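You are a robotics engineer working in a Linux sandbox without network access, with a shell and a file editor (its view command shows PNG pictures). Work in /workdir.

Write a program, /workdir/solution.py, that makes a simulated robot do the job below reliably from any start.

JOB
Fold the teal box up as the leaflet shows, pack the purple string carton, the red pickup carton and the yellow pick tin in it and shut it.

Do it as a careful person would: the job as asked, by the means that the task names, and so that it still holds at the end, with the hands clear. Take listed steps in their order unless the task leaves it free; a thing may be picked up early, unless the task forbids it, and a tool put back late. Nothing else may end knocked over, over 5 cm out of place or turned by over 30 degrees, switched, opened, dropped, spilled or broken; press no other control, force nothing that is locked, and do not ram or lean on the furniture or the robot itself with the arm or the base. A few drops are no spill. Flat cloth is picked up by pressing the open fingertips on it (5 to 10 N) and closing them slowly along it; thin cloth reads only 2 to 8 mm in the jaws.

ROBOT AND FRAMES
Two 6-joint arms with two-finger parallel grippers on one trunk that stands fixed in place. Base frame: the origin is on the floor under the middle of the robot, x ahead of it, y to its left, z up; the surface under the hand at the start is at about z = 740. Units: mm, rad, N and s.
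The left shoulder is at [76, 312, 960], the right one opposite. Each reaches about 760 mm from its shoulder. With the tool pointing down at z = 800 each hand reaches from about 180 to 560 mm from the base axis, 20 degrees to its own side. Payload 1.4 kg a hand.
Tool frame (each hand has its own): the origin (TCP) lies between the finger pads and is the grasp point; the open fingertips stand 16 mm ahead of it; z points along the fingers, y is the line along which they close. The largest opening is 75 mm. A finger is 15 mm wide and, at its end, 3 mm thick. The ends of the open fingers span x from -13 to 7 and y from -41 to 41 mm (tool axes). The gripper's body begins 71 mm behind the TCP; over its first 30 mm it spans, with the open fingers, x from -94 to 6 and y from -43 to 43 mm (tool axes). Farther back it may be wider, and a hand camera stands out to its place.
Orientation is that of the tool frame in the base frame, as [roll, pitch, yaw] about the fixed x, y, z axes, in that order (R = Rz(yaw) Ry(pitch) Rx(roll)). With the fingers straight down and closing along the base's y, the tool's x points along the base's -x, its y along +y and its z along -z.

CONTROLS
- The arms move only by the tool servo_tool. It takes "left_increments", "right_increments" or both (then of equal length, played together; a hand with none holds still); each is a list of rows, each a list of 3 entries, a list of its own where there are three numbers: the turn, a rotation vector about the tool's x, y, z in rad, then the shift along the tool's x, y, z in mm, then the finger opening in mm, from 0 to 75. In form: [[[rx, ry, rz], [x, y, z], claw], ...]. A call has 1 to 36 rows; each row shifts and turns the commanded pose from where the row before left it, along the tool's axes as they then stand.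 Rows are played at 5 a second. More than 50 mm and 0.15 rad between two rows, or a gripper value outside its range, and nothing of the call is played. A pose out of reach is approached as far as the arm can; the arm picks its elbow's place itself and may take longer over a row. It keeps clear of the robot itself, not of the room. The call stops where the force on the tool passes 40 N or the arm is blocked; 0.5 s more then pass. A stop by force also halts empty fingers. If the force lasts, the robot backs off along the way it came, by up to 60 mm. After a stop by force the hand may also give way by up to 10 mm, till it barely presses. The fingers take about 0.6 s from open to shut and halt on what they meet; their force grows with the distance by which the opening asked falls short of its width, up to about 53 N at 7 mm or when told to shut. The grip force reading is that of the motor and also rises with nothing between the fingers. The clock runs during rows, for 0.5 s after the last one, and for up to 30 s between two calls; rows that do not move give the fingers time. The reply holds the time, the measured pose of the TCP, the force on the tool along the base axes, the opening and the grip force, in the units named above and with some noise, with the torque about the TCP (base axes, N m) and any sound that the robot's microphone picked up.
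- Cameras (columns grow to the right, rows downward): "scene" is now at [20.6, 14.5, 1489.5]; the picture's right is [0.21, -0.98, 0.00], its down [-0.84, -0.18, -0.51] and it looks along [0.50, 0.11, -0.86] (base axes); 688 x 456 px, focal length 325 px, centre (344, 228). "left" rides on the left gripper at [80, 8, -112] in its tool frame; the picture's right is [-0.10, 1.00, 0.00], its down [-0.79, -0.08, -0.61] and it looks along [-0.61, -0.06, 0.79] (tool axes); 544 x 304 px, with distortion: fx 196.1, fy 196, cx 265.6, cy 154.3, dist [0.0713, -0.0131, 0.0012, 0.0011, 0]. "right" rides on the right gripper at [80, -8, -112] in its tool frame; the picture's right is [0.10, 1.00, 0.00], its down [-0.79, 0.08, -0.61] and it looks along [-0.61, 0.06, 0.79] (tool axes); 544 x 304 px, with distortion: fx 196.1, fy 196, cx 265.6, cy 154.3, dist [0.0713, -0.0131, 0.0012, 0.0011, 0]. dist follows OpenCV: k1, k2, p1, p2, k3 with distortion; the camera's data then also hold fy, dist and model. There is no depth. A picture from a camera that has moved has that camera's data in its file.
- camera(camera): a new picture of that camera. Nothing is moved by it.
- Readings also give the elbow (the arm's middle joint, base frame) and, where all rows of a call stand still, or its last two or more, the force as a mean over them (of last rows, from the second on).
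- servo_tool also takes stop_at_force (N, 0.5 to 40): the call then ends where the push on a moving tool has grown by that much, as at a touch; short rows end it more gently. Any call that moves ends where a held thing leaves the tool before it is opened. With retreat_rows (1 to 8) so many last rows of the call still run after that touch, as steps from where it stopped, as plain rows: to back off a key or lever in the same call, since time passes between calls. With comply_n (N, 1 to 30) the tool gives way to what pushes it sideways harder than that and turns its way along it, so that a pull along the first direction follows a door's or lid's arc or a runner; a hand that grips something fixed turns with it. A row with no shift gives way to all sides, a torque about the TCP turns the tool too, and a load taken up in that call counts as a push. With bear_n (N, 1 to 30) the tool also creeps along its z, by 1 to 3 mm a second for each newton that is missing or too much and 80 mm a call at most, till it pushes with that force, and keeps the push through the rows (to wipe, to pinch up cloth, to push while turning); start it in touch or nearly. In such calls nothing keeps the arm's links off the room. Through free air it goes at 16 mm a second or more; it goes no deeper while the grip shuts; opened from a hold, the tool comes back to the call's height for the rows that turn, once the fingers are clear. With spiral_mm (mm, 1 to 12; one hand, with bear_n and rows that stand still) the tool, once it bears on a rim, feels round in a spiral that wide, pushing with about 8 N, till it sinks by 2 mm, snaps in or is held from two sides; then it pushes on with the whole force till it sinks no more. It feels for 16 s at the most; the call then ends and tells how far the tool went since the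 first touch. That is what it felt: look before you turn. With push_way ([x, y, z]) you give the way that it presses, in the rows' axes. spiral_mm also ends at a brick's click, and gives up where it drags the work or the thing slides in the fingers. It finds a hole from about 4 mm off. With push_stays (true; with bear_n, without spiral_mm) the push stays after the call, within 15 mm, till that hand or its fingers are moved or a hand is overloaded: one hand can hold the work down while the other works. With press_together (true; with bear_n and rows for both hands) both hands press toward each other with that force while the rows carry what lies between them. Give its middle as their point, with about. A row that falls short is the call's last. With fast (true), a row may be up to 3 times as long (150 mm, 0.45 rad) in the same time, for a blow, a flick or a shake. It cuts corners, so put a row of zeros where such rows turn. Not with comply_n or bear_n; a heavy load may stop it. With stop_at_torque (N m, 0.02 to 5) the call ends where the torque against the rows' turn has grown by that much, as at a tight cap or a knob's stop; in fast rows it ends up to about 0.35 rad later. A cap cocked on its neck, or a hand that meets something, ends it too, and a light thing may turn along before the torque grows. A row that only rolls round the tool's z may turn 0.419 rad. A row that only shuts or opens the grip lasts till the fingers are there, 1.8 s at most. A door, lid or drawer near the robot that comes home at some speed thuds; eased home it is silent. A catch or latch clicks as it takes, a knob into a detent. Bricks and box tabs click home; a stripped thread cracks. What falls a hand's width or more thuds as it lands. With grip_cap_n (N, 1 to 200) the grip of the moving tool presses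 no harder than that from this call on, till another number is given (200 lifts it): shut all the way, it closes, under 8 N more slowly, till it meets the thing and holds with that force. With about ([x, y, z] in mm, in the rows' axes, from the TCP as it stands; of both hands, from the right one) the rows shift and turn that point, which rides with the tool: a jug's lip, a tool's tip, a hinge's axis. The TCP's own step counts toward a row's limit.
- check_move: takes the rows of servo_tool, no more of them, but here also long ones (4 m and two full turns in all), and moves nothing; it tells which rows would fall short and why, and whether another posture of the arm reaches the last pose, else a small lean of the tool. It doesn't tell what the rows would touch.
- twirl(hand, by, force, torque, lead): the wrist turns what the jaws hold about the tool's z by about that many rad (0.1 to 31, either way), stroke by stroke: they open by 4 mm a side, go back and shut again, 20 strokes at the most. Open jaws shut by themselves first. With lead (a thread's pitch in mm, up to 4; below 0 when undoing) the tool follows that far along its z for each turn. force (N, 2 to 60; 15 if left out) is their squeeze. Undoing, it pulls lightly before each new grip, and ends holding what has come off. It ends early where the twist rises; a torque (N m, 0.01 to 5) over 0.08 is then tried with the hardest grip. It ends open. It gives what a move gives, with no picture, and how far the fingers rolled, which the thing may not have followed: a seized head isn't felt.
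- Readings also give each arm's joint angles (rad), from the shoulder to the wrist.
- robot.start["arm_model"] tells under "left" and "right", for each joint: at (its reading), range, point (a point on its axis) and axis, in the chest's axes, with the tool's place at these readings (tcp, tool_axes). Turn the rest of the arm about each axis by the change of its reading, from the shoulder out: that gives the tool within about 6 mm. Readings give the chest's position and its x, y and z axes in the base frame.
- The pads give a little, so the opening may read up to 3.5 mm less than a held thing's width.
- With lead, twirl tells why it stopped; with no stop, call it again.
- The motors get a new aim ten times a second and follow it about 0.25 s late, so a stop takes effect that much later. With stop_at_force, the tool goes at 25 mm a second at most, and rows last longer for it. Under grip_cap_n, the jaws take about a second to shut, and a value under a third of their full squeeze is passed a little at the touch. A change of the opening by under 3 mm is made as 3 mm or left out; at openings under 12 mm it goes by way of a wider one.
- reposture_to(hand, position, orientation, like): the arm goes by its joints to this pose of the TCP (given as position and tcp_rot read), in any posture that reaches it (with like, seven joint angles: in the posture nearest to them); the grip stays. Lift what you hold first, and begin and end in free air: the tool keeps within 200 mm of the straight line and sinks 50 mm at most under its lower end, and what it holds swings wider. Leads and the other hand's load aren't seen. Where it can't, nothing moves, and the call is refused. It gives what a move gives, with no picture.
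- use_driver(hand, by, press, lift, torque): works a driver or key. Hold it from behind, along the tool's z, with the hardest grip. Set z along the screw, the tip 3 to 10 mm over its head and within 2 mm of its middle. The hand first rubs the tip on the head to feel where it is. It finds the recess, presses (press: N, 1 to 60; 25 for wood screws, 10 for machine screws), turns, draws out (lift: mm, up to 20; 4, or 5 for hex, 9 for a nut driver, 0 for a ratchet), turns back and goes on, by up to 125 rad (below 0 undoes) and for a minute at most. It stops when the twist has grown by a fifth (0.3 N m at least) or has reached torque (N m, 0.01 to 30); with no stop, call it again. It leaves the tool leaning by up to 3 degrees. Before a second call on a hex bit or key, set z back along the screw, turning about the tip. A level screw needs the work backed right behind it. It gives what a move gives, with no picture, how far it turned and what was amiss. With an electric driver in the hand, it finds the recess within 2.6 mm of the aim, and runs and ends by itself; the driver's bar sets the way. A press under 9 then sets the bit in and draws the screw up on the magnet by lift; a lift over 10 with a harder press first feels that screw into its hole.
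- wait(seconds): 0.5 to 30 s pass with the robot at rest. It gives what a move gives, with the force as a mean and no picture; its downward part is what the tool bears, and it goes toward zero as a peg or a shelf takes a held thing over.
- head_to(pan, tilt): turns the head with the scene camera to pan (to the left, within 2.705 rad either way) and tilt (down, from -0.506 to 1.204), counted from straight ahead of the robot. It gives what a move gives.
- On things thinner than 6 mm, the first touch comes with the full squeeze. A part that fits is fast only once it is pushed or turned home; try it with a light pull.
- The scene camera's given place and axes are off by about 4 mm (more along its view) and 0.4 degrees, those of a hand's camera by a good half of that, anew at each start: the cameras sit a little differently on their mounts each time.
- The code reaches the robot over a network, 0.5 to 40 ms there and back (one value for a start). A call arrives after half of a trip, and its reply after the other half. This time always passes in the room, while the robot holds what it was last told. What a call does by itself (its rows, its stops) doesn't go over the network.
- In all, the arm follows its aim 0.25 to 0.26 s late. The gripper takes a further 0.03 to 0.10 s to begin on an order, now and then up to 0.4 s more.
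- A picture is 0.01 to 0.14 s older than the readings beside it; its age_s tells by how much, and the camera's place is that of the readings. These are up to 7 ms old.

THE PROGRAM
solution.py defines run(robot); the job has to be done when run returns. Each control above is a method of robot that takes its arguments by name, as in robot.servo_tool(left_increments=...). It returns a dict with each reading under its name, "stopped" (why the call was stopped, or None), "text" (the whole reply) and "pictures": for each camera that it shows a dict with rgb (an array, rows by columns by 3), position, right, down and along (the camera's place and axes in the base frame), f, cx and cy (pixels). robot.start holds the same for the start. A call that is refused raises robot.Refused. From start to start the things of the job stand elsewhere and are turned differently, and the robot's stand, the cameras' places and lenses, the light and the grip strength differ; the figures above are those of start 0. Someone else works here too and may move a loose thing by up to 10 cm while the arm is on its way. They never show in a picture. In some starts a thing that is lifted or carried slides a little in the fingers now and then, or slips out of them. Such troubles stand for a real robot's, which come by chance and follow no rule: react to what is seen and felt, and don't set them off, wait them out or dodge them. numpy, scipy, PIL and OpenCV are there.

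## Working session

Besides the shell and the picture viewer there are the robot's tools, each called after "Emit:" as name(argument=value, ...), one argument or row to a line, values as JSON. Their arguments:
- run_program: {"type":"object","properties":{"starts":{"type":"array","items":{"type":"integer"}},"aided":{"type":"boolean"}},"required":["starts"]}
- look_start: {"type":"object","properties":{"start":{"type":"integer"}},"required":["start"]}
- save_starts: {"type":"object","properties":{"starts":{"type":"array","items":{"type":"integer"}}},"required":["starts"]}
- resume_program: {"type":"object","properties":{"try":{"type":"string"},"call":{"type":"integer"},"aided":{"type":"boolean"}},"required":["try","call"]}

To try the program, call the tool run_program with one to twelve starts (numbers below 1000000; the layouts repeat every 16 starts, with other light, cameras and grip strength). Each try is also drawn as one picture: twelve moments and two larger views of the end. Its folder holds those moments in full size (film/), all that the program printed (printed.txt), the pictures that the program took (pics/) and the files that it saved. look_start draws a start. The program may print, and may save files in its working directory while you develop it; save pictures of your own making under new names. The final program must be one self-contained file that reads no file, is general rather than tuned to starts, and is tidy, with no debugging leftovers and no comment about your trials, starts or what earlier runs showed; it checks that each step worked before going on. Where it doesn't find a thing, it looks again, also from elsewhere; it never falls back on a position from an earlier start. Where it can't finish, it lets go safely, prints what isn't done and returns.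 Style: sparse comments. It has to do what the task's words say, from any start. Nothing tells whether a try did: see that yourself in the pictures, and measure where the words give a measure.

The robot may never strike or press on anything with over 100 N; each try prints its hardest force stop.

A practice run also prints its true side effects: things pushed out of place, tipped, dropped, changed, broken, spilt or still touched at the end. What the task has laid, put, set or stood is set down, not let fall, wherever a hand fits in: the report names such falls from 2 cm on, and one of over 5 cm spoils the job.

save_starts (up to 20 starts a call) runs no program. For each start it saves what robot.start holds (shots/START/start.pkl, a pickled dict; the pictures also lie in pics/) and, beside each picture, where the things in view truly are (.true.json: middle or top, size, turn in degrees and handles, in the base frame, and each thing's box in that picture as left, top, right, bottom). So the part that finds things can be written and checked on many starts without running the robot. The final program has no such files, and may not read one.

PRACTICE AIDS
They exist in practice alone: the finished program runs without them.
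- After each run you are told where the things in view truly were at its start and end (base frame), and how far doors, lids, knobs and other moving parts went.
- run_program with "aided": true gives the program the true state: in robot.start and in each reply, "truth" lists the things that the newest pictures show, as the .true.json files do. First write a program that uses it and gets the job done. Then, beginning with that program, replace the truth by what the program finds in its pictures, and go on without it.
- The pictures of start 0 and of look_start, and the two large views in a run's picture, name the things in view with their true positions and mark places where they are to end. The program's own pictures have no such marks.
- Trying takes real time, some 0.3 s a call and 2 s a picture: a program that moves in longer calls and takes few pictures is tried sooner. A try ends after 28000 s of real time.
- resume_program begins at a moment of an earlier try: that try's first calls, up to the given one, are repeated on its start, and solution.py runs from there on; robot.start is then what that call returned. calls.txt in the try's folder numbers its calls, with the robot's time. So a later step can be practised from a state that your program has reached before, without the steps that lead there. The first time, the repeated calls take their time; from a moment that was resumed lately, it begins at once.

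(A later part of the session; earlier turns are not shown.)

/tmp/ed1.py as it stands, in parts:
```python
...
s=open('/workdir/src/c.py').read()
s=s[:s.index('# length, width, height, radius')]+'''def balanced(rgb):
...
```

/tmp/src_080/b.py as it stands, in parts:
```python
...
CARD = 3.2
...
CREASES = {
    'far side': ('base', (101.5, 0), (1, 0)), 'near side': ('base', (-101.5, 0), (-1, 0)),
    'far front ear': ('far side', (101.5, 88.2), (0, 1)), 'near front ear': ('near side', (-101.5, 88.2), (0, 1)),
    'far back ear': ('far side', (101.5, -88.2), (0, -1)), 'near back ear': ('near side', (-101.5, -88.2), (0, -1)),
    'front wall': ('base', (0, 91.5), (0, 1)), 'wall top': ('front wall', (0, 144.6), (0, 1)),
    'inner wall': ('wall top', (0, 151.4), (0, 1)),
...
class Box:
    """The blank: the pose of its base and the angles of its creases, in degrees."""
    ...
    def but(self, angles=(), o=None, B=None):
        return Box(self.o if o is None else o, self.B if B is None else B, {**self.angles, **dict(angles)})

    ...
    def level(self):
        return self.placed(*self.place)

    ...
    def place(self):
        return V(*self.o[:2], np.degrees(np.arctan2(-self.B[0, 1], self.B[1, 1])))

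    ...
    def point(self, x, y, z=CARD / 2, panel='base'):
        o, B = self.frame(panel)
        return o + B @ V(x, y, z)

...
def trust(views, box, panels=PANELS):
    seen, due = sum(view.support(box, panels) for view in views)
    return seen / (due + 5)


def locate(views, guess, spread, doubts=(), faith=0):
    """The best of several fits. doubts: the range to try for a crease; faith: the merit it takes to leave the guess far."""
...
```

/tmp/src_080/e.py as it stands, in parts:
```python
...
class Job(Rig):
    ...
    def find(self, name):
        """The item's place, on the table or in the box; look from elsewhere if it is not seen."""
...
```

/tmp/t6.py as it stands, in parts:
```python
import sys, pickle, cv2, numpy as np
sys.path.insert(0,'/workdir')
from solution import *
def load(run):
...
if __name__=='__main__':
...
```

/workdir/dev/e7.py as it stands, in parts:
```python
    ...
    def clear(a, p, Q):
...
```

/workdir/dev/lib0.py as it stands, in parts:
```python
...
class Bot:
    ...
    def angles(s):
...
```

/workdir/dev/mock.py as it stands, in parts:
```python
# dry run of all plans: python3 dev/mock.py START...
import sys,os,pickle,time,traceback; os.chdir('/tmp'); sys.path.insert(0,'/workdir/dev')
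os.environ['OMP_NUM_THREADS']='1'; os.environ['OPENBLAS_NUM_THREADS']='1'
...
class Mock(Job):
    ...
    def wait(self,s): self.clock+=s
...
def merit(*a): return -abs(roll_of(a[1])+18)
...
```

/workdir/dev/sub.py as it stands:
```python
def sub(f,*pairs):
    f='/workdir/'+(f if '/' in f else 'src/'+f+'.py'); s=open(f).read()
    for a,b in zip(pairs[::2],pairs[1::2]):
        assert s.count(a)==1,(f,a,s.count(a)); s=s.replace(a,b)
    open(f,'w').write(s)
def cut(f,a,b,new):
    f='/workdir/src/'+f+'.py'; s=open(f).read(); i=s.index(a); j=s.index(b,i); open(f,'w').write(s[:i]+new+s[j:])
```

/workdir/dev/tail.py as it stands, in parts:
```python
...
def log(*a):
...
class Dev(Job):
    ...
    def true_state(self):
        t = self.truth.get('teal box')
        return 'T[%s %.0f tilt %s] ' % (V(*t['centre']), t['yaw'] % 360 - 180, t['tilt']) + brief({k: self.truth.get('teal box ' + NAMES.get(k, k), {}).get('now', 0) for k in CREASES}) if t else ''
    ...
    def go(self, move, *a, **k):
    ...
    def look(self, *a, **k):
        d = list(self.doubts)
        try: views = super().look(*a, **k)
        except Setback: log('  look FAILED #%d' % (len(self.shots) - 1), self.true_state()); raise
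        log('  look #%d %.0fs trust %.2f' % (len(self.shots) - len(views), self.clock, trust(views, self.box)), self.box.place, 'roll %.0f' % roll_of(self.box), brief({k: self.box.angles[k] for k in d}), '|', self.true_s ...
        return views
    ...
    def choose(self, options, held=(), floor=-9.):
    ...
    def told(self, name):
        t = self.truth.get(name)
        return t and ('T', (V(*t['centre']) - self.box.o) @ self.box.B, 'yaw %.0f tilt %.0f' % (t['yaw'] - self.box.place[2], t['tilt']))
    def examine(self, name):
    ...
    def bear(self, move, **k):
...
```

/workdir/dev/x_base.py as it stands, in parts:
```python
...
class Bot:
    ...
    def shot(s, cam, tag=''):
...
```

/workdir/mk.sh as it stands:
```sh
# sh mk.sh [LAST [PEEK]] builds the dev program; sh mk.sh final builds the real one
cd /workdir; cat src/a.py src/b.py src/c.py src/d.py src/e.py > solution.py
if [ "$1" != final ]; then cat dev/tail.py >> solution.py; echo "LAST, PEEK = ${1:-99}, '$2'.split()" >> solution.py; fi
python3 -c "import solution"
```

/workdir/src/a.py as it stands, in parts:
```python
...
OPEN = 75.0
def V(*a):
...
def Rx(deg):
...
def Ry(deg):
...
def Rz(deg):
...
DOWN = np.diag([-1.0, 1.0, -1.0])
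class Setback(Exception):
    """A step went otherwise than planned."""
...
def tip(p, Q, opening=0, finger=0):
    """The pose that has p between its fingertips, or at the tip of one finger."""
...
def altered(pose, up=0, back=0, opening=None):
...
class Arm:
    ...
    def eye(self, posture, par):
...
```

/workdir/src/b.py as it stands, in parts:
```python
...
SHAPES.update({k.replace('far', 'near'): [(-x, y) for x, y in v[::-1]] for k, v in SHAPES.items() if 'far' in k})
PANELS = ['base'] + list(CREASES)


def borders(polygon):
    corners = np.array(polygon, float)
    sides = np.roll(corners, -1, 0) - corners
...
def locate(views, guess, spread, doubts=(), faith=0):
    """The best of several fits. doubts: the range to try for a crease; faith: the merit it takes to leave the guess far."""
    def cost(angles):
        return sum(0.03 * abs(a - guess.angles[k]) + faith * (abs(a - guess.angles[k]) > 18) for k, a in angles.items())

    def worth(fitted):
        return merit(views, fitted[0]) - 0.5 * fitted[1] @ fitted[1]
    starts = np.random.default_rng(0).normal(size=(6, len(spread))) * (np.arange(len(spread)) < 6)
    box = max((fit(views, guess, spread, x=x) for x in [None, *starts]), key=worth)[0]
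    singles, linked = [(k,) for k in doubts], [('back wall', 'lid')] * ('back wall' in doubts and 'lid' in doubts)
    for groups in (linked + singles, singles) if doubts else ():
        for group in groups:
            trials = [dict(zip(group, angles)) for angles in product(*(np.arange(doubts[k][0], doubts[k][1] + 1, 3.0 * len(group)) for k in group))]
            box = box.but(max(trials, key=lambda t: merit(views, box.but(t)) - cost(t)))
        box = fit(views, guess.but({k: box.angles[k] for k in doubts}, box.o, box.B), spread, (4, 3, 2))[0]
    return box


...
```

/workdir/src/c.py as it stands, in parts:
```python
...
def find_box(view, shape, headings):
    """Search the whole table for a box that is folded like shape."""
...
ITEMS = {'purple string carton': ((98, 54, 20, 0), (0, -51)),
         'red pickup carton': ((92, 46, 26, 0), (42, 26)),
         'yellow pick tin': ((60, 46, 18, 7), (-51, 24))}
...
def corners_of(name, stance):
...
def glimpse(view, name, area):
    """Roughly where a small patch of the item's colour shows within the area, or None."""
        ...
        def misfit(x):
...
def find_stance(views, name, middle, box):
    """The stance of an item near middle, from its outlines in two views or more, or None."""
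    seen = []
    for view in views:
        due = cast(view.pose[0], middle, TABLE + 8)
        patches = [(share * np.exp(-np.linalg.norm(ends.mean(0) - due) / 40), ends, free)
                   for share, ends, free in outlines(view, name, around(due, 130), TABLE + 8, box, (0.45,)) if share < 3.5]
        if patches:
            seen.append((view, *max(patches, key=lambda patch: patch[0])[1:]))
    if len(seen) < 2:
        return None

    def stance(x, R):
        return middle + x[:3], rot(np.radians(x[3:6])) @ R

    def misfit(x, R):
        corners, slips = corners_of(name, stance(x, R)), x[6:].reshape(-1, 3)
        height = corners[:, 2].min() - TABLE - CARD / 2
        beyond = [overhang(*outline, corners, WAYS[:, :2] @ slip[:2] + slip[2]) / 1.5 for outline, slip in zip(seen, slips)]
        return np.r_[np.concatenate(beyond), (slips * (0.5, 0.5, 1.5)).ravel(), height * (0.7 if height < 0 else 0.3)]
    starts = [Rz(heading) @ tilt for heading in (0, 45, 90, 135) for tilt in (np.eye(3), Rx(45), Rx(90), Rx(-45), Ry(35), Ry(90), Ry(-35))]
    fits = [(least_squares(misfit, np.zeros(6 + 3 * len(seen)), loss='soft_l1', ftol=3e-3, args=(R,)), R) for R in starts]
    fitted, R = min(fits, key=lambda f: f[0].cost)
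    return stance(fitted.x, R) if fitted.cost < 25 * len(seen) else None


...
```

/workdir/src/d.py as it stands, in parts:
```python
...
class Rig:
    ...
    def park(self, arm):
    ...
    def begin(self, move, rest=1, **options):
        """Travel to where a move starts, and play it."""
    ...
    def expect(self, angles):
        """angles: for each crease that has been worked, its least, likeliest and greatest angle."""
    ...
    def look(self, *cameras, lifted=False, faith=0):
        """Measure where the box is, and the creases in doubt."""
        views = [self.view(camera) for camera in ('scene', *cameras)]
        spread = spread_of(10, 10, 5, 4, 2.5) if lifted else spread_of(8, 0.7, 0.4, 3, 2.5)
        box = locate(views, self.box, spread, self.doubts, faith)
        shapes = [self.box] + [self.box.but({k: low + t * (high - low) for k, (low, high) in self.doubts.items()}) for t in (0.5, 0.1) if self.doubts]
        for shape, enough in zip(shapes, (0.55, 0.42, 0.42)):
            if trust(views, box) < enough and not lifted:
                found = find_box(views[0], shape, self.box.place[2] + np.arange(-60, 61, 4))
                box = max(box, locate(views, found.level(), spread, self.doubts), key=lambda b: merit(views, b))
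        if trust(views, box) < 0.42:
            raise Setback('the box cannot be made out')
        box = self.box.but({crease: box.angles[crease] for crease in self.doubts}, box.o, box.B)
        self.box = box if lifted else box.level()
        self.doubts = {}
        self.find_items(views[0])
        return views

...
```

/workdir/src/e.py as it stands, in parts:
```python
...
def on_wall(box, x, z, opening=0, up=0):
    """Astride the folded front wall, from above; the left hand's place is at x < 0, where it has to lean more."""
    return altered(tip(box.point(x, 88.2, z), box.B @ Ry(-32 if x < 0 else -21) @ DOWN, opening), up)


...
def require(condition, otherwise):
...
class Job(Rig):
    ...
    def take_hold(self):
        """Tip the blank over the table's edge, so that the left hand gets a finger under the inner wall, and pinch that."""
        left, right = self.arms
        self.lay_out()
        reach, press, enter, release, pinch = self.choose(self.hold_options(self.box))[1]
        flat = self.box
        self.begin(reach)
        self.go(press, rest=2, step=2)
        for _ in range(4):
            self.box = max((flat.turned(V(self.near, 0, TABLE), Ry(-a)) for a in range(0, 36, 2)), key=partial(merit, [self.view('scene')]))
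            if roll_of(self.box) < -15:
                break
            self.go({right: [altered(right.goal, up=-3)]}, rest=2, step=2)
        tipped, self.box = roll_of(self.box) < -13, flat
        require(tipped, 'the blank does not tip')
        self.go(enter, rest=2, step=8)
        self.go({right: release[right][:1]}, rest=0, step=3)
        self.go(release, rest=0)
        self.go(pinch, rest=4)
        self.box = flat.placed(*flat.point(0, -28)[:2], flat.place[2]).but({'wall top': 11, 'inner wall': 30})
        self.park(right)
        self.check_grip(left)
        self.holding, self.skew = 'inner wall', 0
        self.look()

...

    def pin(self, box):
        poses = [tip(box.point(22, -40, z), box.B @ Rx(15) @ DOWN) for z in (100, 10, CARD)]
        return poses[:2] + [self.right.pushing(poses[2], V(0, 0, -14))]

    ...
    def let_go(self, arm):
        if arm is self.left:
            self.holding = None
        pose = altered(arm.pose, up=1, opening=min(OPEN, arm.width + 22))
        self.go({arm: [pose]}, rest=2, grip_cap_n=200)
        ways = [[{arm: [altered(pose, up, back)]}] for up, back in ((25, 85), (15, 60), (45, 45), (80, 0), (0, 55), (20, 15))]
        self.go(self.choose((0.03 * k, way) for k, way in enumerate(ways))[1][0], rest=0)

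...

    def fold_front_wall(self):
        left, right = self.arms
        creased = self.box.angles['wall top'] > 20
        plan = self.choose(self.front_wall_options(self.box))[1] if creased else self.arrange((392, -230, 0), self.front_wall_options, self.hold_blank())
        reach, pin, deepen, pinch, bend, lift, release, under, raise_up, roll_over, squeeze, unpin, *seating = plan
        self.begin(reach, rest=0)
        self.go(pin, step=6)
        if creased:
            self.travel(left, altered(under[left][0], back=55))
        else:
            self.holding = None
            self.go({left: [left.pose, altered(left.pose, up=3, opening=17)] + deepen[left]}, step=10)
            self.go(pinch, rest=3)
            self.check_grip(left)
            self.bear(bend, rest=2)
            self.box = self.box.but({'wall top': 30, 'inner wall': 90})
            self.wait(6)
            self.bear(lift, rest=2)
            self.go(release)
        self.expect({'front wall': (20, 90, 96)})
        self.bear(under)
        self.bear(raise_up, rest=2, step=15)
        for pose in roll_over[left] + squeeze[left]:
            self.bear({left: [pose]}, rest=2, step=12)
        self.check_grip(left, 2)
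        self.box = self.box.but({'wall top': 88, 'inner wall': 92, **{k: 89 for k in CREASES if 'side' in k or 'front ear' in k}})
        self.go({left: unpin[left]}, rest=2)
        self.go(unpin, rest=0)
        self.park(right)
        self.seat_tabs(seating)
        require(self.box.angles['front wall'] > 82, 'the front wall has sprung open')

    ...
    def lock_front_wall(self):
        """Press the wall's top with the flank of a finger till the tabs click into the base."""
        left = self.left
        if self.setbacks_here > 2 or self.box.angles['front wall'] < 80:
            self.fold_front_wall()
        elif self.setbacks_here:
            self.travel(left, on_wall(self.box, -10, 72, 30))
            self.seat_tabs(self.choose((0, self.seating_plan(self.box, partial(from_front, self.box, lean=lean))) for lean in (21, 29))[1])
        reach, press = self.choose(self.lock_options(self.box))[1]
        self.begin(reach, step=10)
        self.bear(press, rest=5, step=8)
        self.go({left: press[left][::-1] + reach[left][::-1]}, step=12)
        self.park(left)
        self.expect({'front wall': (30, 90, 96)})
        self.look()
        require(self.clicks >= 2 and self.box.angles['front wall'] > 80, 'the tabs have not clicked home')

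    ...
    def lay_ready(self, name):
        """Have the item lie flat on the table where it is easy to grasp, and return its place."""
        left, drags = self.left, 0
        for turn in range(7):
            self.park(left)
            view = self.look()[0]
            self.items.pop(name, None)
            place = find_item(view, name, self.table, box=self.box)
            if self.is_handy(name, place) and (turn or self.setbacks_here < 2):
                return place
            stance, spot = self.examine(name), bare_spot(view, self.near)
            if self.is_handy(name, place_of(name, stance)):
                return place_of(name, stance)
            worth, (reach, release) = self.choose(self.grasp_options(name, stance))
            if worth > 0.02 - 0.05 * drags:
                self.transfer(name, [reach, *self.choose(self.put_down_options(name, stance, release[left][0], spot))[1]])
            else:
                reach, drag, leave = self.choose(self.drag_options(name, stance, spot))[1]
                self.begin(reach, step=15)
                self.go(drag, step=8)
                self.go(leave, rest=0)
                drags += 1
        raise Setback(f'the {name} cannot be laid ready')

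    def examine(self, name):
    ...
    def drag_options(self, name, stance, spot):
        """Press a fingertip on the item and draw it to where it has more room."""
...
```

```bash
cd /workdir; python3 - <<'E'
import sys; sys.path.insert(0,'/workdir/dev')
from sub import *
sub('b',"""    singles, linked = [(k,) for k in doubts], [('back wall', 'lid')] * ('back wall' in doubts and 'lid' in doubts)
""","""    singles, linked = [(k,) for k in doubts], [pair for pair in (('back wall', 'lid'), ('front wall', 'wall top')) if set(pair) <= set(doubts)]
""")
E
sh mk.sh 99
cat > /tmp/t12.py <<'E'
import sys; sys.path.insert(0,'/tmp')
from t6 import *
import time, re, glob
class R(Rig):
    def __init__(s, shot): s.shot=shot; s.box=Box(*shot['box']); s.doubts={}
    def view(s,c): return view(s.shot)
    def find_items(s,v): pass
def tr(sh): return [round(sh['truth'].get('teal box '+k,{}).get('now',0)) for k in ('front wall','wall top','inner wall')]
runs=sys.argv[2:]
for run in runs:
    S=load(run); txt=open(f'/workdir/runs/{run}/log.txt').read()
    txt=txt[txt.find('STEP 14'):]; txt=txt[:txt.find('STEP 16')] if 'STEP 16' in txt else txt
    ks=[int(k) for k in re.findall(r'look #(\d+).*? fw=\d+ \|',txt)]
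    for k in ks[:2]:
        sh=S[k]
        for likely in eval(sys.argv[1]):
            r=R(sh); r.expect({'front wall':(20,likely[0],96),'wall top':(15,likely[1],100),'inner wall':(0,likely[2],120)}); t0=time.time()
            try: v=r.look()
            except Setback: print(run,k,likely,'FAILED'); continue
            t=sh['truth']['teal box']
            print(run,k,likely,'trust %.2f'%trust(v,r.box),(r.box.place-V(*t['centre'][:2],t['yaw']%360-180)).round(),[round(r.box.angles[c]) for c in ('front wall','wall top','inner wall')],tr(sh),'%.0fs'%(time.time()-t0),flush=True)
E
(python3 /tmp/t12.py "[(90,88,92),(50,50,10)]" 081_start40 081_start41 081_start42 081_start45 > /tmp/o1 &
python3 /tmp/t12.py "[(90,88,92)]" 080_start0 080_start1 080_start2 080_start3 080_start4 080_start5 080_start6 080_start8 081_start33 081_start39 > /tmp/o2; wait); cat /tmp/o1 /tmp/o2
```

```text
081_start40 48 (90, 88, 92) trust 0.83 [-4. -0. -0.] [18, 71, 110] [24, 49, 7] 2s
081_start40 48 (50, 50, 10) trust 0.83 [-4. -1. -0.] [23, 65, 0] [24, 49, 7] 2s
081_start40 49 (90, 88, 92) trust 0.87 [-4. -0. -0.] [88, 97, 91] [90, 80, 99] 2s
081_start40 49 (50, 50, 10) trust 0.84 [-4. -0. -0.] [79, 13, 93] [90, 80, 99] 2s
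081_start41 57 (90, 88, 92) trust 0.50 [ 3. 17. -1.] [71, 16, 38] [52, 57, 15] 2s
081_start41 57 (50, 50, 10) trust 0.85 [ 4.  1. -0.] [50, 57, 19] [52, 57, 15] 2s
081_start41 58 (90, 88, 92) trust 0.45 [ 1. 25. -1.] [88, 96, 93] [52, 57, 15] 2s
081_start41 58 (50, 50, 10) trust 0.84 [3. 1. 0.] [50, 57, 19] [52, 57, 15] 2s
081_start42 52 (90, 88, 92) trust 0.53 [-3. 13. -1.] [70, 16, 20] [52, 50, 6] 2s
081_start42 52 (50, 50, 10) trust 0.81 [-2. -2.  0.] [51, 46, 11] [52, 50, 6] 2s
081_start42 53 (90, 88, 92) trust 0.53 [-3. 14. -1.] [71, 18, 22] [52, 53, 6] 2s
081_start42 53 (50, 50, 10) trust 0.80 [-2. -2. -0.] [51, 51, 10] [52, 53, 6] 2s
081_start45 49 (90, 88, 92) trust 0.46 [-6. 19. -1.] [75, 16, 22] [51, 47, 14] 2s
081_start45 49 (50, 50, 10) trust 0.84 [-5. -1. -0.] [50, 50, 12] [51, 47, 14] 2s
081_start45 50 (90, 88, 92) trust 0.48 [-6. 19. -1.] [74, 15, 25] [51, 48, 14] 2s
081_start45 50 (50, 50, 10) trust 0.85 [-6.  0. -0.] [50, 51, 13] [51, 48, 14] 2s
080_start0 50 (90, 88, 92) trust 0.85 [1. 2. 0.] [80, 13, 95] [90, 83, 96] 2s
080_start0 51 (90, 88, 92) trust 0.85 [1. 2. 0.] [80, 14, 90] [90, 89, 90] 2sTraceback (most recent call last):
  File "/tmp/t12.py", line 11, in <module>
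    S=load(run); txt=open(f'/workdir/runs/{run}/log.txt').read()
  File "/tmp/t6.py", line 5, in load
    return pickle.load(open(f'/workdir/runs/{run}/shots.pkl','rb'))
                       ~~~~^^^^^^^^^^^^^^^^^^^^^^^^^^^^^^^^^^^^^^^
FileNotFoundError: [Errno 2] No such file or directory: '/workdir/runs/080_start1/shots.pkl'
```

```bash
cd /workdir; python3 - <<'E'
import sys; sys.path.insert(0,'/workdir/dev')
from sub import *
sub('b',"""    singles, linked = [(k,) for k in doubts], [pair for pair in (('back wall', 'lid'), ('front wall', 'wall top')) if set(pair) <= set(doubts)]
""","""    singles, linked = [(k,) for k in doubts], [('back wall', 'lid')] * ('back wall' in doubts and 'lid' in doubts)
""",
"PANELS = ['base'] + list(CREASES)\n","""PANELS = ['base'] + list(CREASES)
# Once creased, the front wall either stays rolled in or springs open.
ROLLED = {'front wall': 90, 'wall top': 88, 'inner wall': 92}
SPRUNG = {'front wall': 52, 'wall top': 52, 'inner wall': 10}
""")
sub('d',"""        box = locate(views, self.box, spread, self.doubts, faith)
""","""        guesses = [self.box.but(ROLLED), self.box.but(SPRUNG)] if 'front wall' in self.doubts else [self.box]
        box, self.box = max(((locate(views, guess, spread, self.doubts, faith), guess) for guess in guesses), key=lambda pair: merit(views, pair[0]))
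""")
sub('e',"""            self.box = self.box.but({'wall top': 30, 'inner wall': 90})
            self.wait(6)
""","""            self.expect({'front wall': (0, 25, 96)})
            self.wait(6)
""",
"""        self.expect({'front wall': (20, 90, 96)})
        self.bear(under)""","""        self.expect({'front wall': (20, 90, 96)})
        self.bear(under)""",
"""self.box.but({'wall top': 88, 'inner wall': 92, **{k""","""self.box.but({**ROLLED, **{k""",
"""        pose = altered(arm.pose, up=1, opening=min(OPEN, arm.width + 22))
""","""        pose = altered(arm.pose, up=1, opening=OPEN if 'front wall' in self.doubts else min(OPEN, arm.width + 22))
""")
E
sh mk.sh 99
sed -i "s/r.expect({'front wall':(20,likely\[0\],96),.*120)})/r.expect({'front wall':(20,90,96)})/" /tmp/t12.py
(python3 /tmp/t12.py "[0]" 081_start40 081_start41 081_start42 081_start45 081_start33 081_start39 > /tmp/o1 &
python3 /tmp/t12.py "[0]" $(ls runs | grep 080_) > /tmp/o2; wait); cat /tmp/o1 /tmp/o2
```

```text
081_start40 48 0 trust 0.84 [-4.  0. -0.] [21, 52, 10] [24, 49, 7] 1s
081_start40 49 0 trust 0.87 [-4. -0. -0.] [88, 88, 92] [90, 80, 99] 2s
081_start41 57 0 trust 0.82 [ 4.  2. -0.] [53, 52, 10] [52, 57, 15] 2s
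081_start41 58 0 trust 0.82 [3. 2. 0.] [53, 52, 10] [52, 57, 15] 1s
081_start42 52 0 trust 0.79 [-2. -2.  0.] [50, 52, 10] [52, 50, 6] 1s
081_start42 53 0 trust 0.80 [-2. -2. -0.] [50, 52, 10] [52, 53, 6] 1s
081_start45 49 0 trust 0.84 [-5. -1. -0.] [50, 52, 10] [51, 47, 14] 1s
081_start45 50 0 trust 0.85 [-6.  0. -0.] [51, 52, 10] [51, 48, 14] 1s
081_start33 46 0 trust 0.81 [-2.  3.  0.] [94, 88, 92] [90, 81, 98] 2s
081_start33 47 0 trust 0.82 [-2.  4.  0.] [81, 88, 92] [90, 83, 96] 2s
081_start39 48 0 trust 0.86 [  7. -10.  -0.] [90, 88, 92] [90, 81, 98] 3s
081_start39 49 0 trust 0.86 [ 6. -9. -0.] [90, 88, 92] [90, 84, 95] 2s
080_start0 50 0 trust 0.87 [1. 1. 0.] [88, 88, 92] [90, 83, 96] 2s
080_start0 51 0 trust 0.80 [1. 1. 0.] [94, 52, 10] [90, 89, 90] 1s
080_start12 47 0 trust 0.80 [-1.  3.  0.] [94, 88, 92] [90, 82, 97] 1s
080_start12 48 0 trust 0.77 [-1.  3.  0.] [94, 52, 10] [90, 90, 89] 1s
080_start15 51 0 trust 0.85 [5. 3. 0.] [82, 88, 92] [90, 81, 98] 1s
080_start15 52 0 trust 0.85 [5. 4. 0.] [82, 88, 92] [90, 89, 91] 2s
080_start2 52 0 trust 0.84 [ 1.  2. -1.] [88, 88, 92] [90, 80, 99] 2s
080_start2 53 0 trust 0.84 [ 1.  3. -1.] [88, 88, 92] [90, 87, 92] 1s
080_start25 49 0 trust 0.81 [-1.  2.  0.] [83, 88, 92] [90, 80, 99] 1s
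080_start25 50 0 trust 0.82 [-1.  2.  0.] [83, 88, 92] [90, 85, 94] 1s
080_start27 53 0 trust 0.77 [ 3.  1. -1.] [81, 52, 10] [90, 80, 99] 1s
080_start27 54 0 trust 0.76 [ 3.  1. -1.] [81, 52, 10] [90, 89, 90] 2s
080_start3 51 0 trust 0.88 [1. 4. 0.] [88, 88, 92] [90, 80, 99] 2s
080_start3 52 0 trust 0.88 [ 0.  4. -1.] [88, 88, 92] [90, 87, 92] 1s
080_start4 54 0 trust 0.87 [ 3.  0. -1.] [85, 88, 92] [90, 80, 99] 1s
080_start4 55 0 trust 0.87 [ 3.  0. -0.] [84, 88, 92] [90, 84, 95] 1s
080_start5 54 0 trust 0.90 [ 1.  1. -0.] [85, 88, 92] [90, 81, 98] 1s
080_start5 55 0 trust 0.90 [ 1.  0. -0.] [85, 88, 92] [90, 86, 93] 1s
080_start6 51 0 trust 0.87 [2. 1. 0.] [86, 88, 92] [90, 80, 99] 1s
080_start6 52 0 trust 0.87 [2. 1. 0.] [86, 88, 92] [90, 86, 93] 1s
080_start8 49 0 trust 0.80 [-3. -8. -1.] [94, 52, 10] [90, 81, 99] 1s
080_start8 50 0 trust 0.80 [-2. -8. -1.] [94, 52, 10] [90, 83, 96] 1s
```

```bash
cd /workdir; python3 - <<'E'
import sys; sys.path.insert(0,'/workdir/dev')
from sub import *
cut('d',"""        guesses = [self.box.but(ROLLED)""","""        self.box = box if lifted else box.level()""","""        guesses = [(self.box.but(SPRUNG), self.doubts), (self.box.but(ROLLED), {})] if 'front wall' in self.doubts else [(self.box, self.doubts)]
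        fits = [(locate(views, guess, spread, doubts, faith), guess, doubts) for guess, doubts in guesses]
        box, guess, doubts = max(fits, key=lambda f: merit(views, f[0]))
        shapes = [guess] + [guess.but({k: low + t * (high - low) for k, (low, high) in doubts.items()}) for t in (0.5, 0.1) if doubts]
        for shape, enough in zip(shapes, (0.55, 0.42, 0.42)):
            if trust(views, box) < enough and not lifted:
                found = find_box(views[0], shape, guess.place[2] + np.arange(-60, 61, 4))
                box = max(box, locate(views, found.level(), spread, doubts), key=lambda b: merit(views, b))
        if trust(views, box) < 0.42:
            raise Setback('the box cannot be made out')
        box = guess.but({crease: box.angles[crease] for crease in doubts}, box.o, box.B)
""")
sub('e',"""            self.expect({'front wall': (0, 25, 96)})
            self.wait(6)
""","""            self.doubt_front_wall()
            self.wait(6)
""",
"""        self.expect({'front wall': (20, 90, 96)})
        self.bear(under)""","""        self.doubt_front_wall()
        self.bear(under)""",
"""        self.expect({'front wall': (30, 90, 96)})
""","""        self.doubt_front_wall()
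""",
"""    def fold_front_wall(self):""","""    def doubt_front_wall(self):
        self.doubts['front wall'] = 10, 64

    def fold_front_wall(self):""",
"require(self.box.angles['front wall'] > 82, 'the front wall has sprung open')","require(self.box.angles['front wall'] > 80, 'the front wall has sprung open')")
E
sh mk.sh 99
sed -i "s/r.expect({'front wall':(20,90,96)})/r.doubts={'front wall':(10,64)}/" /tmp/t12.py
(python3 /tmp/t12.py "[0]" 081_start40 081_start41 081_start42 081_start45 081_start33 081_start39 > /tmp/o1 &
python3 /tmp/t12.py "[0]" $(ls runs | grep 080_) > /tmp/o2; wait); cat /tmp/o1 /tmp/o2 | awk '{print $1,$2,$5,$(NF-6),$(NF-5),$(NF-3)}' | paste - - - ; grep -n "wall top'\] > 20" src/e.py; awk '/STEP 22/,0' runs/081_start33/log.txt | grep -c EXAMINE
```

```text
081_start40 48 0.83 [22, 52, [24,	081_start40 49 0.87 [90, 88, [90,	081_start41 57 0.82 [53, 52, [52,
081_start41 58 0.82 [53, 52, [52,	081_start42 52 0.80 [51, 52, [52,	081_start42 53 0.80 [51, 52, [52,
081_start45 49 0.85 [51, 52, [51,	081_start45 50 0.85 [51, 52, [51,	081_start33 46 0.85 [90, 88, [90,
081_start33 47 0.85 [90, 88, [90,	081_start39 48 0.81 [90, 88, [90,	081_start39 49 0.81 [90, 88, [90,
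080_start0 50 0.87 [90, 88, [90,	080_start0 51 0.87 [90, 88, [90,	080_start12 47 0.81 [90, 88, [90,
080_start12 48 0.81 [90, 88, [90,	080_start15 51 0.85 [90, 88, [90,	080_start15 52 0.86 [90, 88, [90,
080_start2 52 0.84 [90, 88, [90,	080_start2 53 0.84 [90, 88, [90,	080_start25 49 0.81 [90, 88, [90,
080_start25 50 0.85 [90, 88, [90,	080_start27 53 0.87 [90, 88, [90,	080_start27 54 0.87 [90, 88, [90,
080_start3 51 0.88 [90, 88, [90,	080_start3 52 0.88 [90, 88, [90,	080_start4 54 0.77 [90, 88, [90,
080_start4 55 0.78 [90, 88, [90,	080_start5 54 0.82 [90, 88, [90,	080_start5 55 0.81 [90, 88, [90,
080_start6 51 0.87 [90, 88, [90,	080_start6 52 0.87 [90, 88, [90,	080_start8 49 0.88 [90, 88, [90,
080_start8 50 0.87 [90, 88, [90,		
543:        creased = self.box.angles['wall top'] > 20
27
```

```bash
cd /workdir; cat > /tmp/t13.py <<'E'
import sys; sys.path.insert(0,'/tmp')
from t6 import *
import time, re, solution
ls=solution.least_squares; costs=[]
def spy(*a,**k):
    r=ls(*a,**k); costs.append(r.cost); return r
solution.least_squares=spy
for run in sys.argv[1:]:
    S=load(run); txt=open(f'/workdir/runs/{run}/log.txt').read()
    ks=[k for k in range(60,len(S)-2) if [s['cam'] for s in S[k:k+3]]==['scene','right','left']]
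    for k in ks[::2]:
        vs=[view(s) for s in S[k:k+3]]; box=Box(*S[k]['box']); t_=S[k+2]['truth']
        n=[n for n in ITEMS if n[:3]==([('',''),*re.findall(r'STEP (\d+) pack the (...)',txt[:txt.find('#%d '%(k-1))])][-1][1])][0]; t=t_[n]
        m=glimpse(vs[0],n,(170,800,-450,550)); m=box.point(0,0,20) if m is None else m; t0=time.time(); costs.clear()
        s=find_stance(vs,n,m,box); tb=t_['teal box']
        print(run[-2:],k,n[:3],'true',((V(*t['centre'])-V(*tb['centre'][:2],740))@Rz(tb['yaw']-180)).round(),'tilt',t['tilt'],'->',s and (((s[0]-box.o)@box.B).round(),'tilt %.0f'%np.degrees(np.arccos(abs(s[1][2,2])))),'cost %.1f'%min(costs[:28],default=-1),'flat %.1f'%min(costs[28:],default=-1),flush=True)
E
python3 - <<'E'
import sys; sys.path.insert(0,'/workdir/dev')
from sub import *
sub('c',"""    def misfit(x, R):
        corners, slips = corners_of(name, stance(x, R)), x[6:].reshape(-1, 3)
""","""    def misfit(x, R, flat):
        corners, slips = corners_of(name, stance(x, R)), x[6:].reshape(-1, 3)
""",
"height * (0.7 if height < 0 else 0.3)]","height * (0.7 if height < 0 or flat else 0.3), flat * x[3:5]]",
"""    starts = [Rz(heading) @ tilt for heading in (0, 45, 90, 135) for tilt in (np.eye(3), Rx(45), Rx(90), Rx(-45), Ry(35), Ry(90), Ry(-35))]
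    fits = [(least_squares(misfit, np.zeros(6 + 3 * len(seen)), loss='soft_l1', ftol=3e-3, args=(R,)), R) for R in starts]
    fitted, R = min(fits, key=lambda f: f[0].cost)
""","""    starts = [(Rz(heading) @ tilt, 0) for heading in (0, 45, 90, 135) for tilt in (np.eye(3), Rx(45), Rx(90), Rx(-45), Ry(35), Ry(90), Ry(-35))]
    starts += [(Rz(heading), 10) for heading in (0, 45, 90, 135)]
    fits = [(least_squares(misfit, np.zeros(6 + 3 * len(seen)), loss='soft_l1', ftol=3e-3, args=start), *start) for start in starts]
    fitted, R, _ = min(fits, key=lambda f: f[0].cost)
""")
E
sh mk.sh 99; (python3 /tmp/t13.py 081_start33 > /tmp/o1 & python3 /tmp/t13.py 081_start39 081_start40 > /tmp/o2; wait); cat /tmp/o1 /tmp/o2 | sed 's/array//'
```

```text
33 67 pur true [ 45. -11.  13.] tilt 0 -> (([ 47., -12.,  13.]), 'tilt 5') cost 10.8 flat 11.9
33 78 pur true [ 1. 43. 13.] tilt 0 -> (([ 2., 42., 14.]), 'tilt 4') cost 26.4 flat 29.8
33 86 pur true [ 2. 42. 13.] tilt 0 -> (([ 2., 42., 13.]), 'tilt 3') cost 26.6 flat 28.8
33 95 pur true [ 3. 52. 13.] tilt 0 -> (([ 4., 52., 16.]), 'tilt 6') cost 46.0 flat 51.7
33 103 pur true [ 4. 52. 13.] tilt 0 -> (([ 3., 51., 16.]), 'tilt 6') cost 49.2 flat 54.9
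33 112 pur true [ 3. 56. 13.] tilt 0 -> (([ 3., 54., 16.]), 'tilt 11') cost 47.9 flat 53.6
33 120 pur true [ 4. 55. 13.] tilt 0 -> (([ 3., 53., 16.]), 'tilt 8') cost 47.0 flat 52.4
33 128 pur true [ 4. 54. 13.] tilt 0 -> (([-1., 51., 24.]), 'tilt 23') cost 68.5 flat 94.9
33 137 pur true [ 6. 55. 13.] tilt 0 -> (([ 5., 54., 14.]), 'tilt 8') cost 34.3 flat 38.1
33 145 pur true [ 5. 54. 13.] tilt 0 -> (([ 3., 51., 17.]), 'tilt 10') cost 55.4 flat 65.5
33 154 pur true [ 4. 55. 13.] tilt 0 -> (([ 3., 53., 14.]), 'tilt 5') cost 32.9 flat 35.5
33 162 pur true [ 3. 54. 13.] tilt 0 -> (([ 3., 51., 14.]), 'tilt 5') cost 38.8 flat 40.0
33 170 pur true [ 3. 53. 13.] tilt 0 -> None cost 77.9 flat 95.8
33 178 pur true [ 4. 52. 13.] tilt 0 -> (([ 2., 48., 16.]), 'tilt 7') cost 72.6 flat 83.6
39 72 pur true [43.  6. 13.] tilt 0 -> (([45.,  6., 12.]), 'tilt 1') cost 8.5 flat 9.0
39 83 pur true [-6. 25. 13.] tilt 180 -> (([-5., 25., 11.]), 'tilt 1') cost 18.0 flat 18.6
39 97 red true [-13.  54.  16.] tilt 0 -> (([-12.,  54.,  18.]), 'tilt 9') cost 53.0 flat 59.5
39 106 red true [-12.  54.  16.] tilt 0 -> None cost 84.3 flat 97.7
39 115 red true [-12.  53.  16.] tilt 0 -> (([-12.,  53.,  19.]), 'tilt 8') cost 45.5 flat 56.3
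39 123 red true [-12.  51.  16.] tilt 0 -> (([-12.,  53.,  19.]), 'tilt 7') cost 37.4 flat 47.6
39 131 red true [-10.  51.  16.] tilt 0 -> (([-10.,  49.,  18.]), 'tilt 6') cost 42.8 flat 56.2
39 140 red true [-10.  53.  16.] tilt 0 -> (([-9., 49., 21.]), 'tilt 10') cost 21.8 flat 32.9
39 148 red true [-8. 51. 16.] tilt 0 -> (([-9., 49., 21.]), 'tilt 10') cost 21.6 flat 34.5
39 156 red true [-8. 50. 16.] tilt 0 -> (([-8., 49., 19.]), 'tilt 7') cost 20.2 flat 24.2
39 165 red true [-8. 49. 16.] tilt 0 -> (([-7., 47., 18.]), 'tilt 6') cost 20.8 flat 23.9
39 173 red true [-8. 49. 16.] tilt 0 -> (([-7., 47., 19.]), 'tilt 7') cost 21.1 flat 25.0
39 181 red true [-7. 48. 16.] tilt 0 -> (([-6., 46., 19.]), 'tilt 8') cost 21.2 flat 25.7
40 75 pur true [-150.   30. -730.] tilt 0 -> None cost -1.0 flat -1.0
40 89 pur true [-150.   30. -730.] tilt 0 -> None cost -1.0 flat -1.0
40 103 pur true [-150.   30. -730.] tilt 0 -> None cost -1.0 flat -1.0
```

```bash
cd /workdir; python3 - <<'E'
import sys; sys.path.insert(0,'/workdir/dev')
from sub import *
sub('c',"""    fitted, R, _ = min(fits, key=lambda f: f[0].cost)
    return stance(fitted.x, R) if fitted.cost < 25 * len(seen) else None
""","""    fitted, R, _ = min(fits, key=lambda f: f[0].cost * (0.6 if f[2] else 1))
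    return stance(fitted.x, R) if fitted.cost < 40 * len(seen) else None
""")
sub('e',"""    def pin(self, box):
        poses = [tip(box.point(22, -40, z), box.B @ Rx(15) @ DOWN) for z in (100, 10, CARD)]
""","""    def pin(self, box, y=-40):
        poses = [tip(box.point(22, y, z), box.B @ Rx(15) @ DOWN) for z in (100, 10, CARD)]
""",
"""                reach, drag, leave = self.choose(self.drag_options(name, stance, spot))[1]
                self.begin(reach, step=15)
                self.go(drag, step=8)
                self.go(leave, rest=0)
                drags += 1
        raise Setback(f'the {name} cannot be laid ready')
""","""                self.drag(name, stance, spot)
                drags += 1
        raise Setback(f'the {name} cannot be laid ready')

    def drag(self, name, stance, spot):
        right, pin = self.right, self.pin(self.box, -118)
        pinned = (abs((stance[0] - self.box.o) @ self.box.B) < 110).all()
        reach, stroke, leave = self.choose(self.drag_options(name, stance, spot), {right: pin[1]} if pinned else ())[1]
        if pinned:
            self.begin({right: pin[:2]}, rest=0, step=15)
            self.go({right: pin[2:]}, step=6)
        self.begin(reach, step=15)
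        self.go(stroke, step=8)
        self.go(leave, rest=0)
        if pinned:
            self.go({right: pin[1::-1]}, rest=0)
            self.park(right)
""")
E
cat /tmp/t11.py | head -50; cat mock.sh; grep -n "DROP" runs/081_start33/log.txt runs/081_start39/log.txt | head; grep "STEP 2" runs/081_start33/log.txt runs/081_start39/log.txt
```

```text
import sys; sys.argv=['x']; __name__='m'
exec(open('/workdir/dev/mock.py').read())
j=Mock(4); j.survey(); j.box=j.box.placed(375,-165,-15).but(dict(zip(CREASES,(90,90,90,90,87,87,90,88,92,8,20,68,90,90))))
n='red pickup carton'; p=j.T[n]; print(j.T); j.items.pop(n); j.items.pop('purple string carton')
print(gap(bulk_of(n,lying(n,p)),j.box.cloud())); j.choose(j.pack_options(n,p)); print(j.notes)
import time
# planner timing and worth on some awkward stances
j.box=j.box.placed(405,-120,-20); j.packed={'purple string carton':V(0,-51,0)}; j.items={}
B=j.box
for x,y,z,R in ((10,35,26,Rz(9)@Rx(90)),(20,58,16.2,np.eye(3)),(0,45,27,Rx(35)),(-50,30,35,Ry(35)),(30,30,49,Ry(90)),(20,30,16.2,Rz(60))):
    s=B.point(x,y,z),B.B@R; t=time.time(); j.notes=[]
    w,(reach,rel)=j.choose(j.grasp_options(n,s)); t1=time.time()-t
    w2,pl=j.choose(j.put_down_options(n,s,rel[j.left][0],V(430,120,740))); t2=time.time()-t
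    w3,(a,b,c)=j.choose(j.drag_options(n,s,V(430,120,740)))
    h=[j.choose(j.hover_options(a_,s[0]),{o:(*o.rest[:2],0)})[0] for a_,o in (j.arms,j.arms[::-1])]
    print((x,y,z),'grasp %.2f w%.0f'%(w,rel[j.left][0][2]),(tip_of(rel[j.left][0])-B.o)@B.B,'put %.2f'%w2,'drag %.2f'%w3,(tip_of(b[j.left][-1])-tip_of(b[j.left][0]))@B.B,'hover',np.round(h,2).tolist(),'%.1f %.1f %.1f'%(t1,t2,time.time()-t))
cd /workdir; (python3 dev/mock.py 0 1 2 3 4 5 6 7 > /tmp/m1.txt 2>&1 &  python3 dev/mock.py 8 9 10 11 12 13 14 15 > /tmp/m2.txt 2>&1; wait); cat /tmp/m1.txt /tmp/m2.txt | awk '/===/{s=$3} /FAIL|@|Error|margin| r0.0[0-6]/{print s": "$0}' | cut -c1-${1:-190}
runs/081_start33/log.txt:223:  DROP pur [ 51.   -8.9 -20.5]
runs/081_start33/log.txt:257:  DROP pur [-35.1  57.7 -28.6]
runs/081_start39/log.txt:255:  DROP pur [ 49.4   8.6 -20.5]
runs/081_start39/log.txt:280:  DROP pur [-3.7 75.5 16.8]
runs/081_start39/log.txt:327:  DROP red [ 13.3  65.  -11.5]
runs/081_start33/log.txt:STEP 2 lay the blank out | call 18 clock 36.0 real 53
runs/081_start33/log.txt:STEP 20 fold the flap in | call 236 clock 627.9 real 1241
runs/081_start33/log.txt:STEP 21 set the box ready | call 247 clock 658.9 real 1307
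runs/081_start33/log.txt:STEP 22 pack the purple string carton | call 254 clock 671.3 real 1329
runs/081_start39/log.txt:STEP 2 lay the blank out | call 18 clock 39.6 real 58
runs/081_start39/log.txt:STEP 20 fold the flap in | call 270 clock 714.9 real 1364
runs/081_start39/log.txt:STEP 21 set the box ready | call 281 clock 746.0 real 1432
runs/081_start39/log.txt:STEP 22 pack the purple string carton | call 286 clock 756.1 real 1450
runs/081_start39/log.txt:STEP 23 pack the red pickup carton | call 374 clock 971.7 real 1714
```

```bash
cd /workdir; sh mk.sh 99; sh mock.sh
```

```text
3: 5 take hold of the blank | 77s cpu 1 | [ 325. -272.    1.] take_hold w-0.05 r0.05
4: 21 set the box ready | 533s cpu 2 | [ 375. -165.  -15.] spot [ 375. -165.  -15.] 1.7s; arrange w0.06 r0.06
4: 23 pack the red pickup ca | 705s cpu 2 | [ 375. -165.  -15.] FAIL examine; lay_ready w0.20 r0.20; lay_ready w0.20 r0.20; FAIL examine; lay_ready w0.20 r0.20; lay_ready w0.20 r0.20; FAIL e
4: 24 pack the yellow pick t | 729s cpu 1 | [ 375. -165.  -15.] is_handy w-0.04 r0.04 J3:l@0.1; pack w-0.04 r0.04 J3:l@0.1; pack w-0.04 r0.04 J3:l@0.1
```

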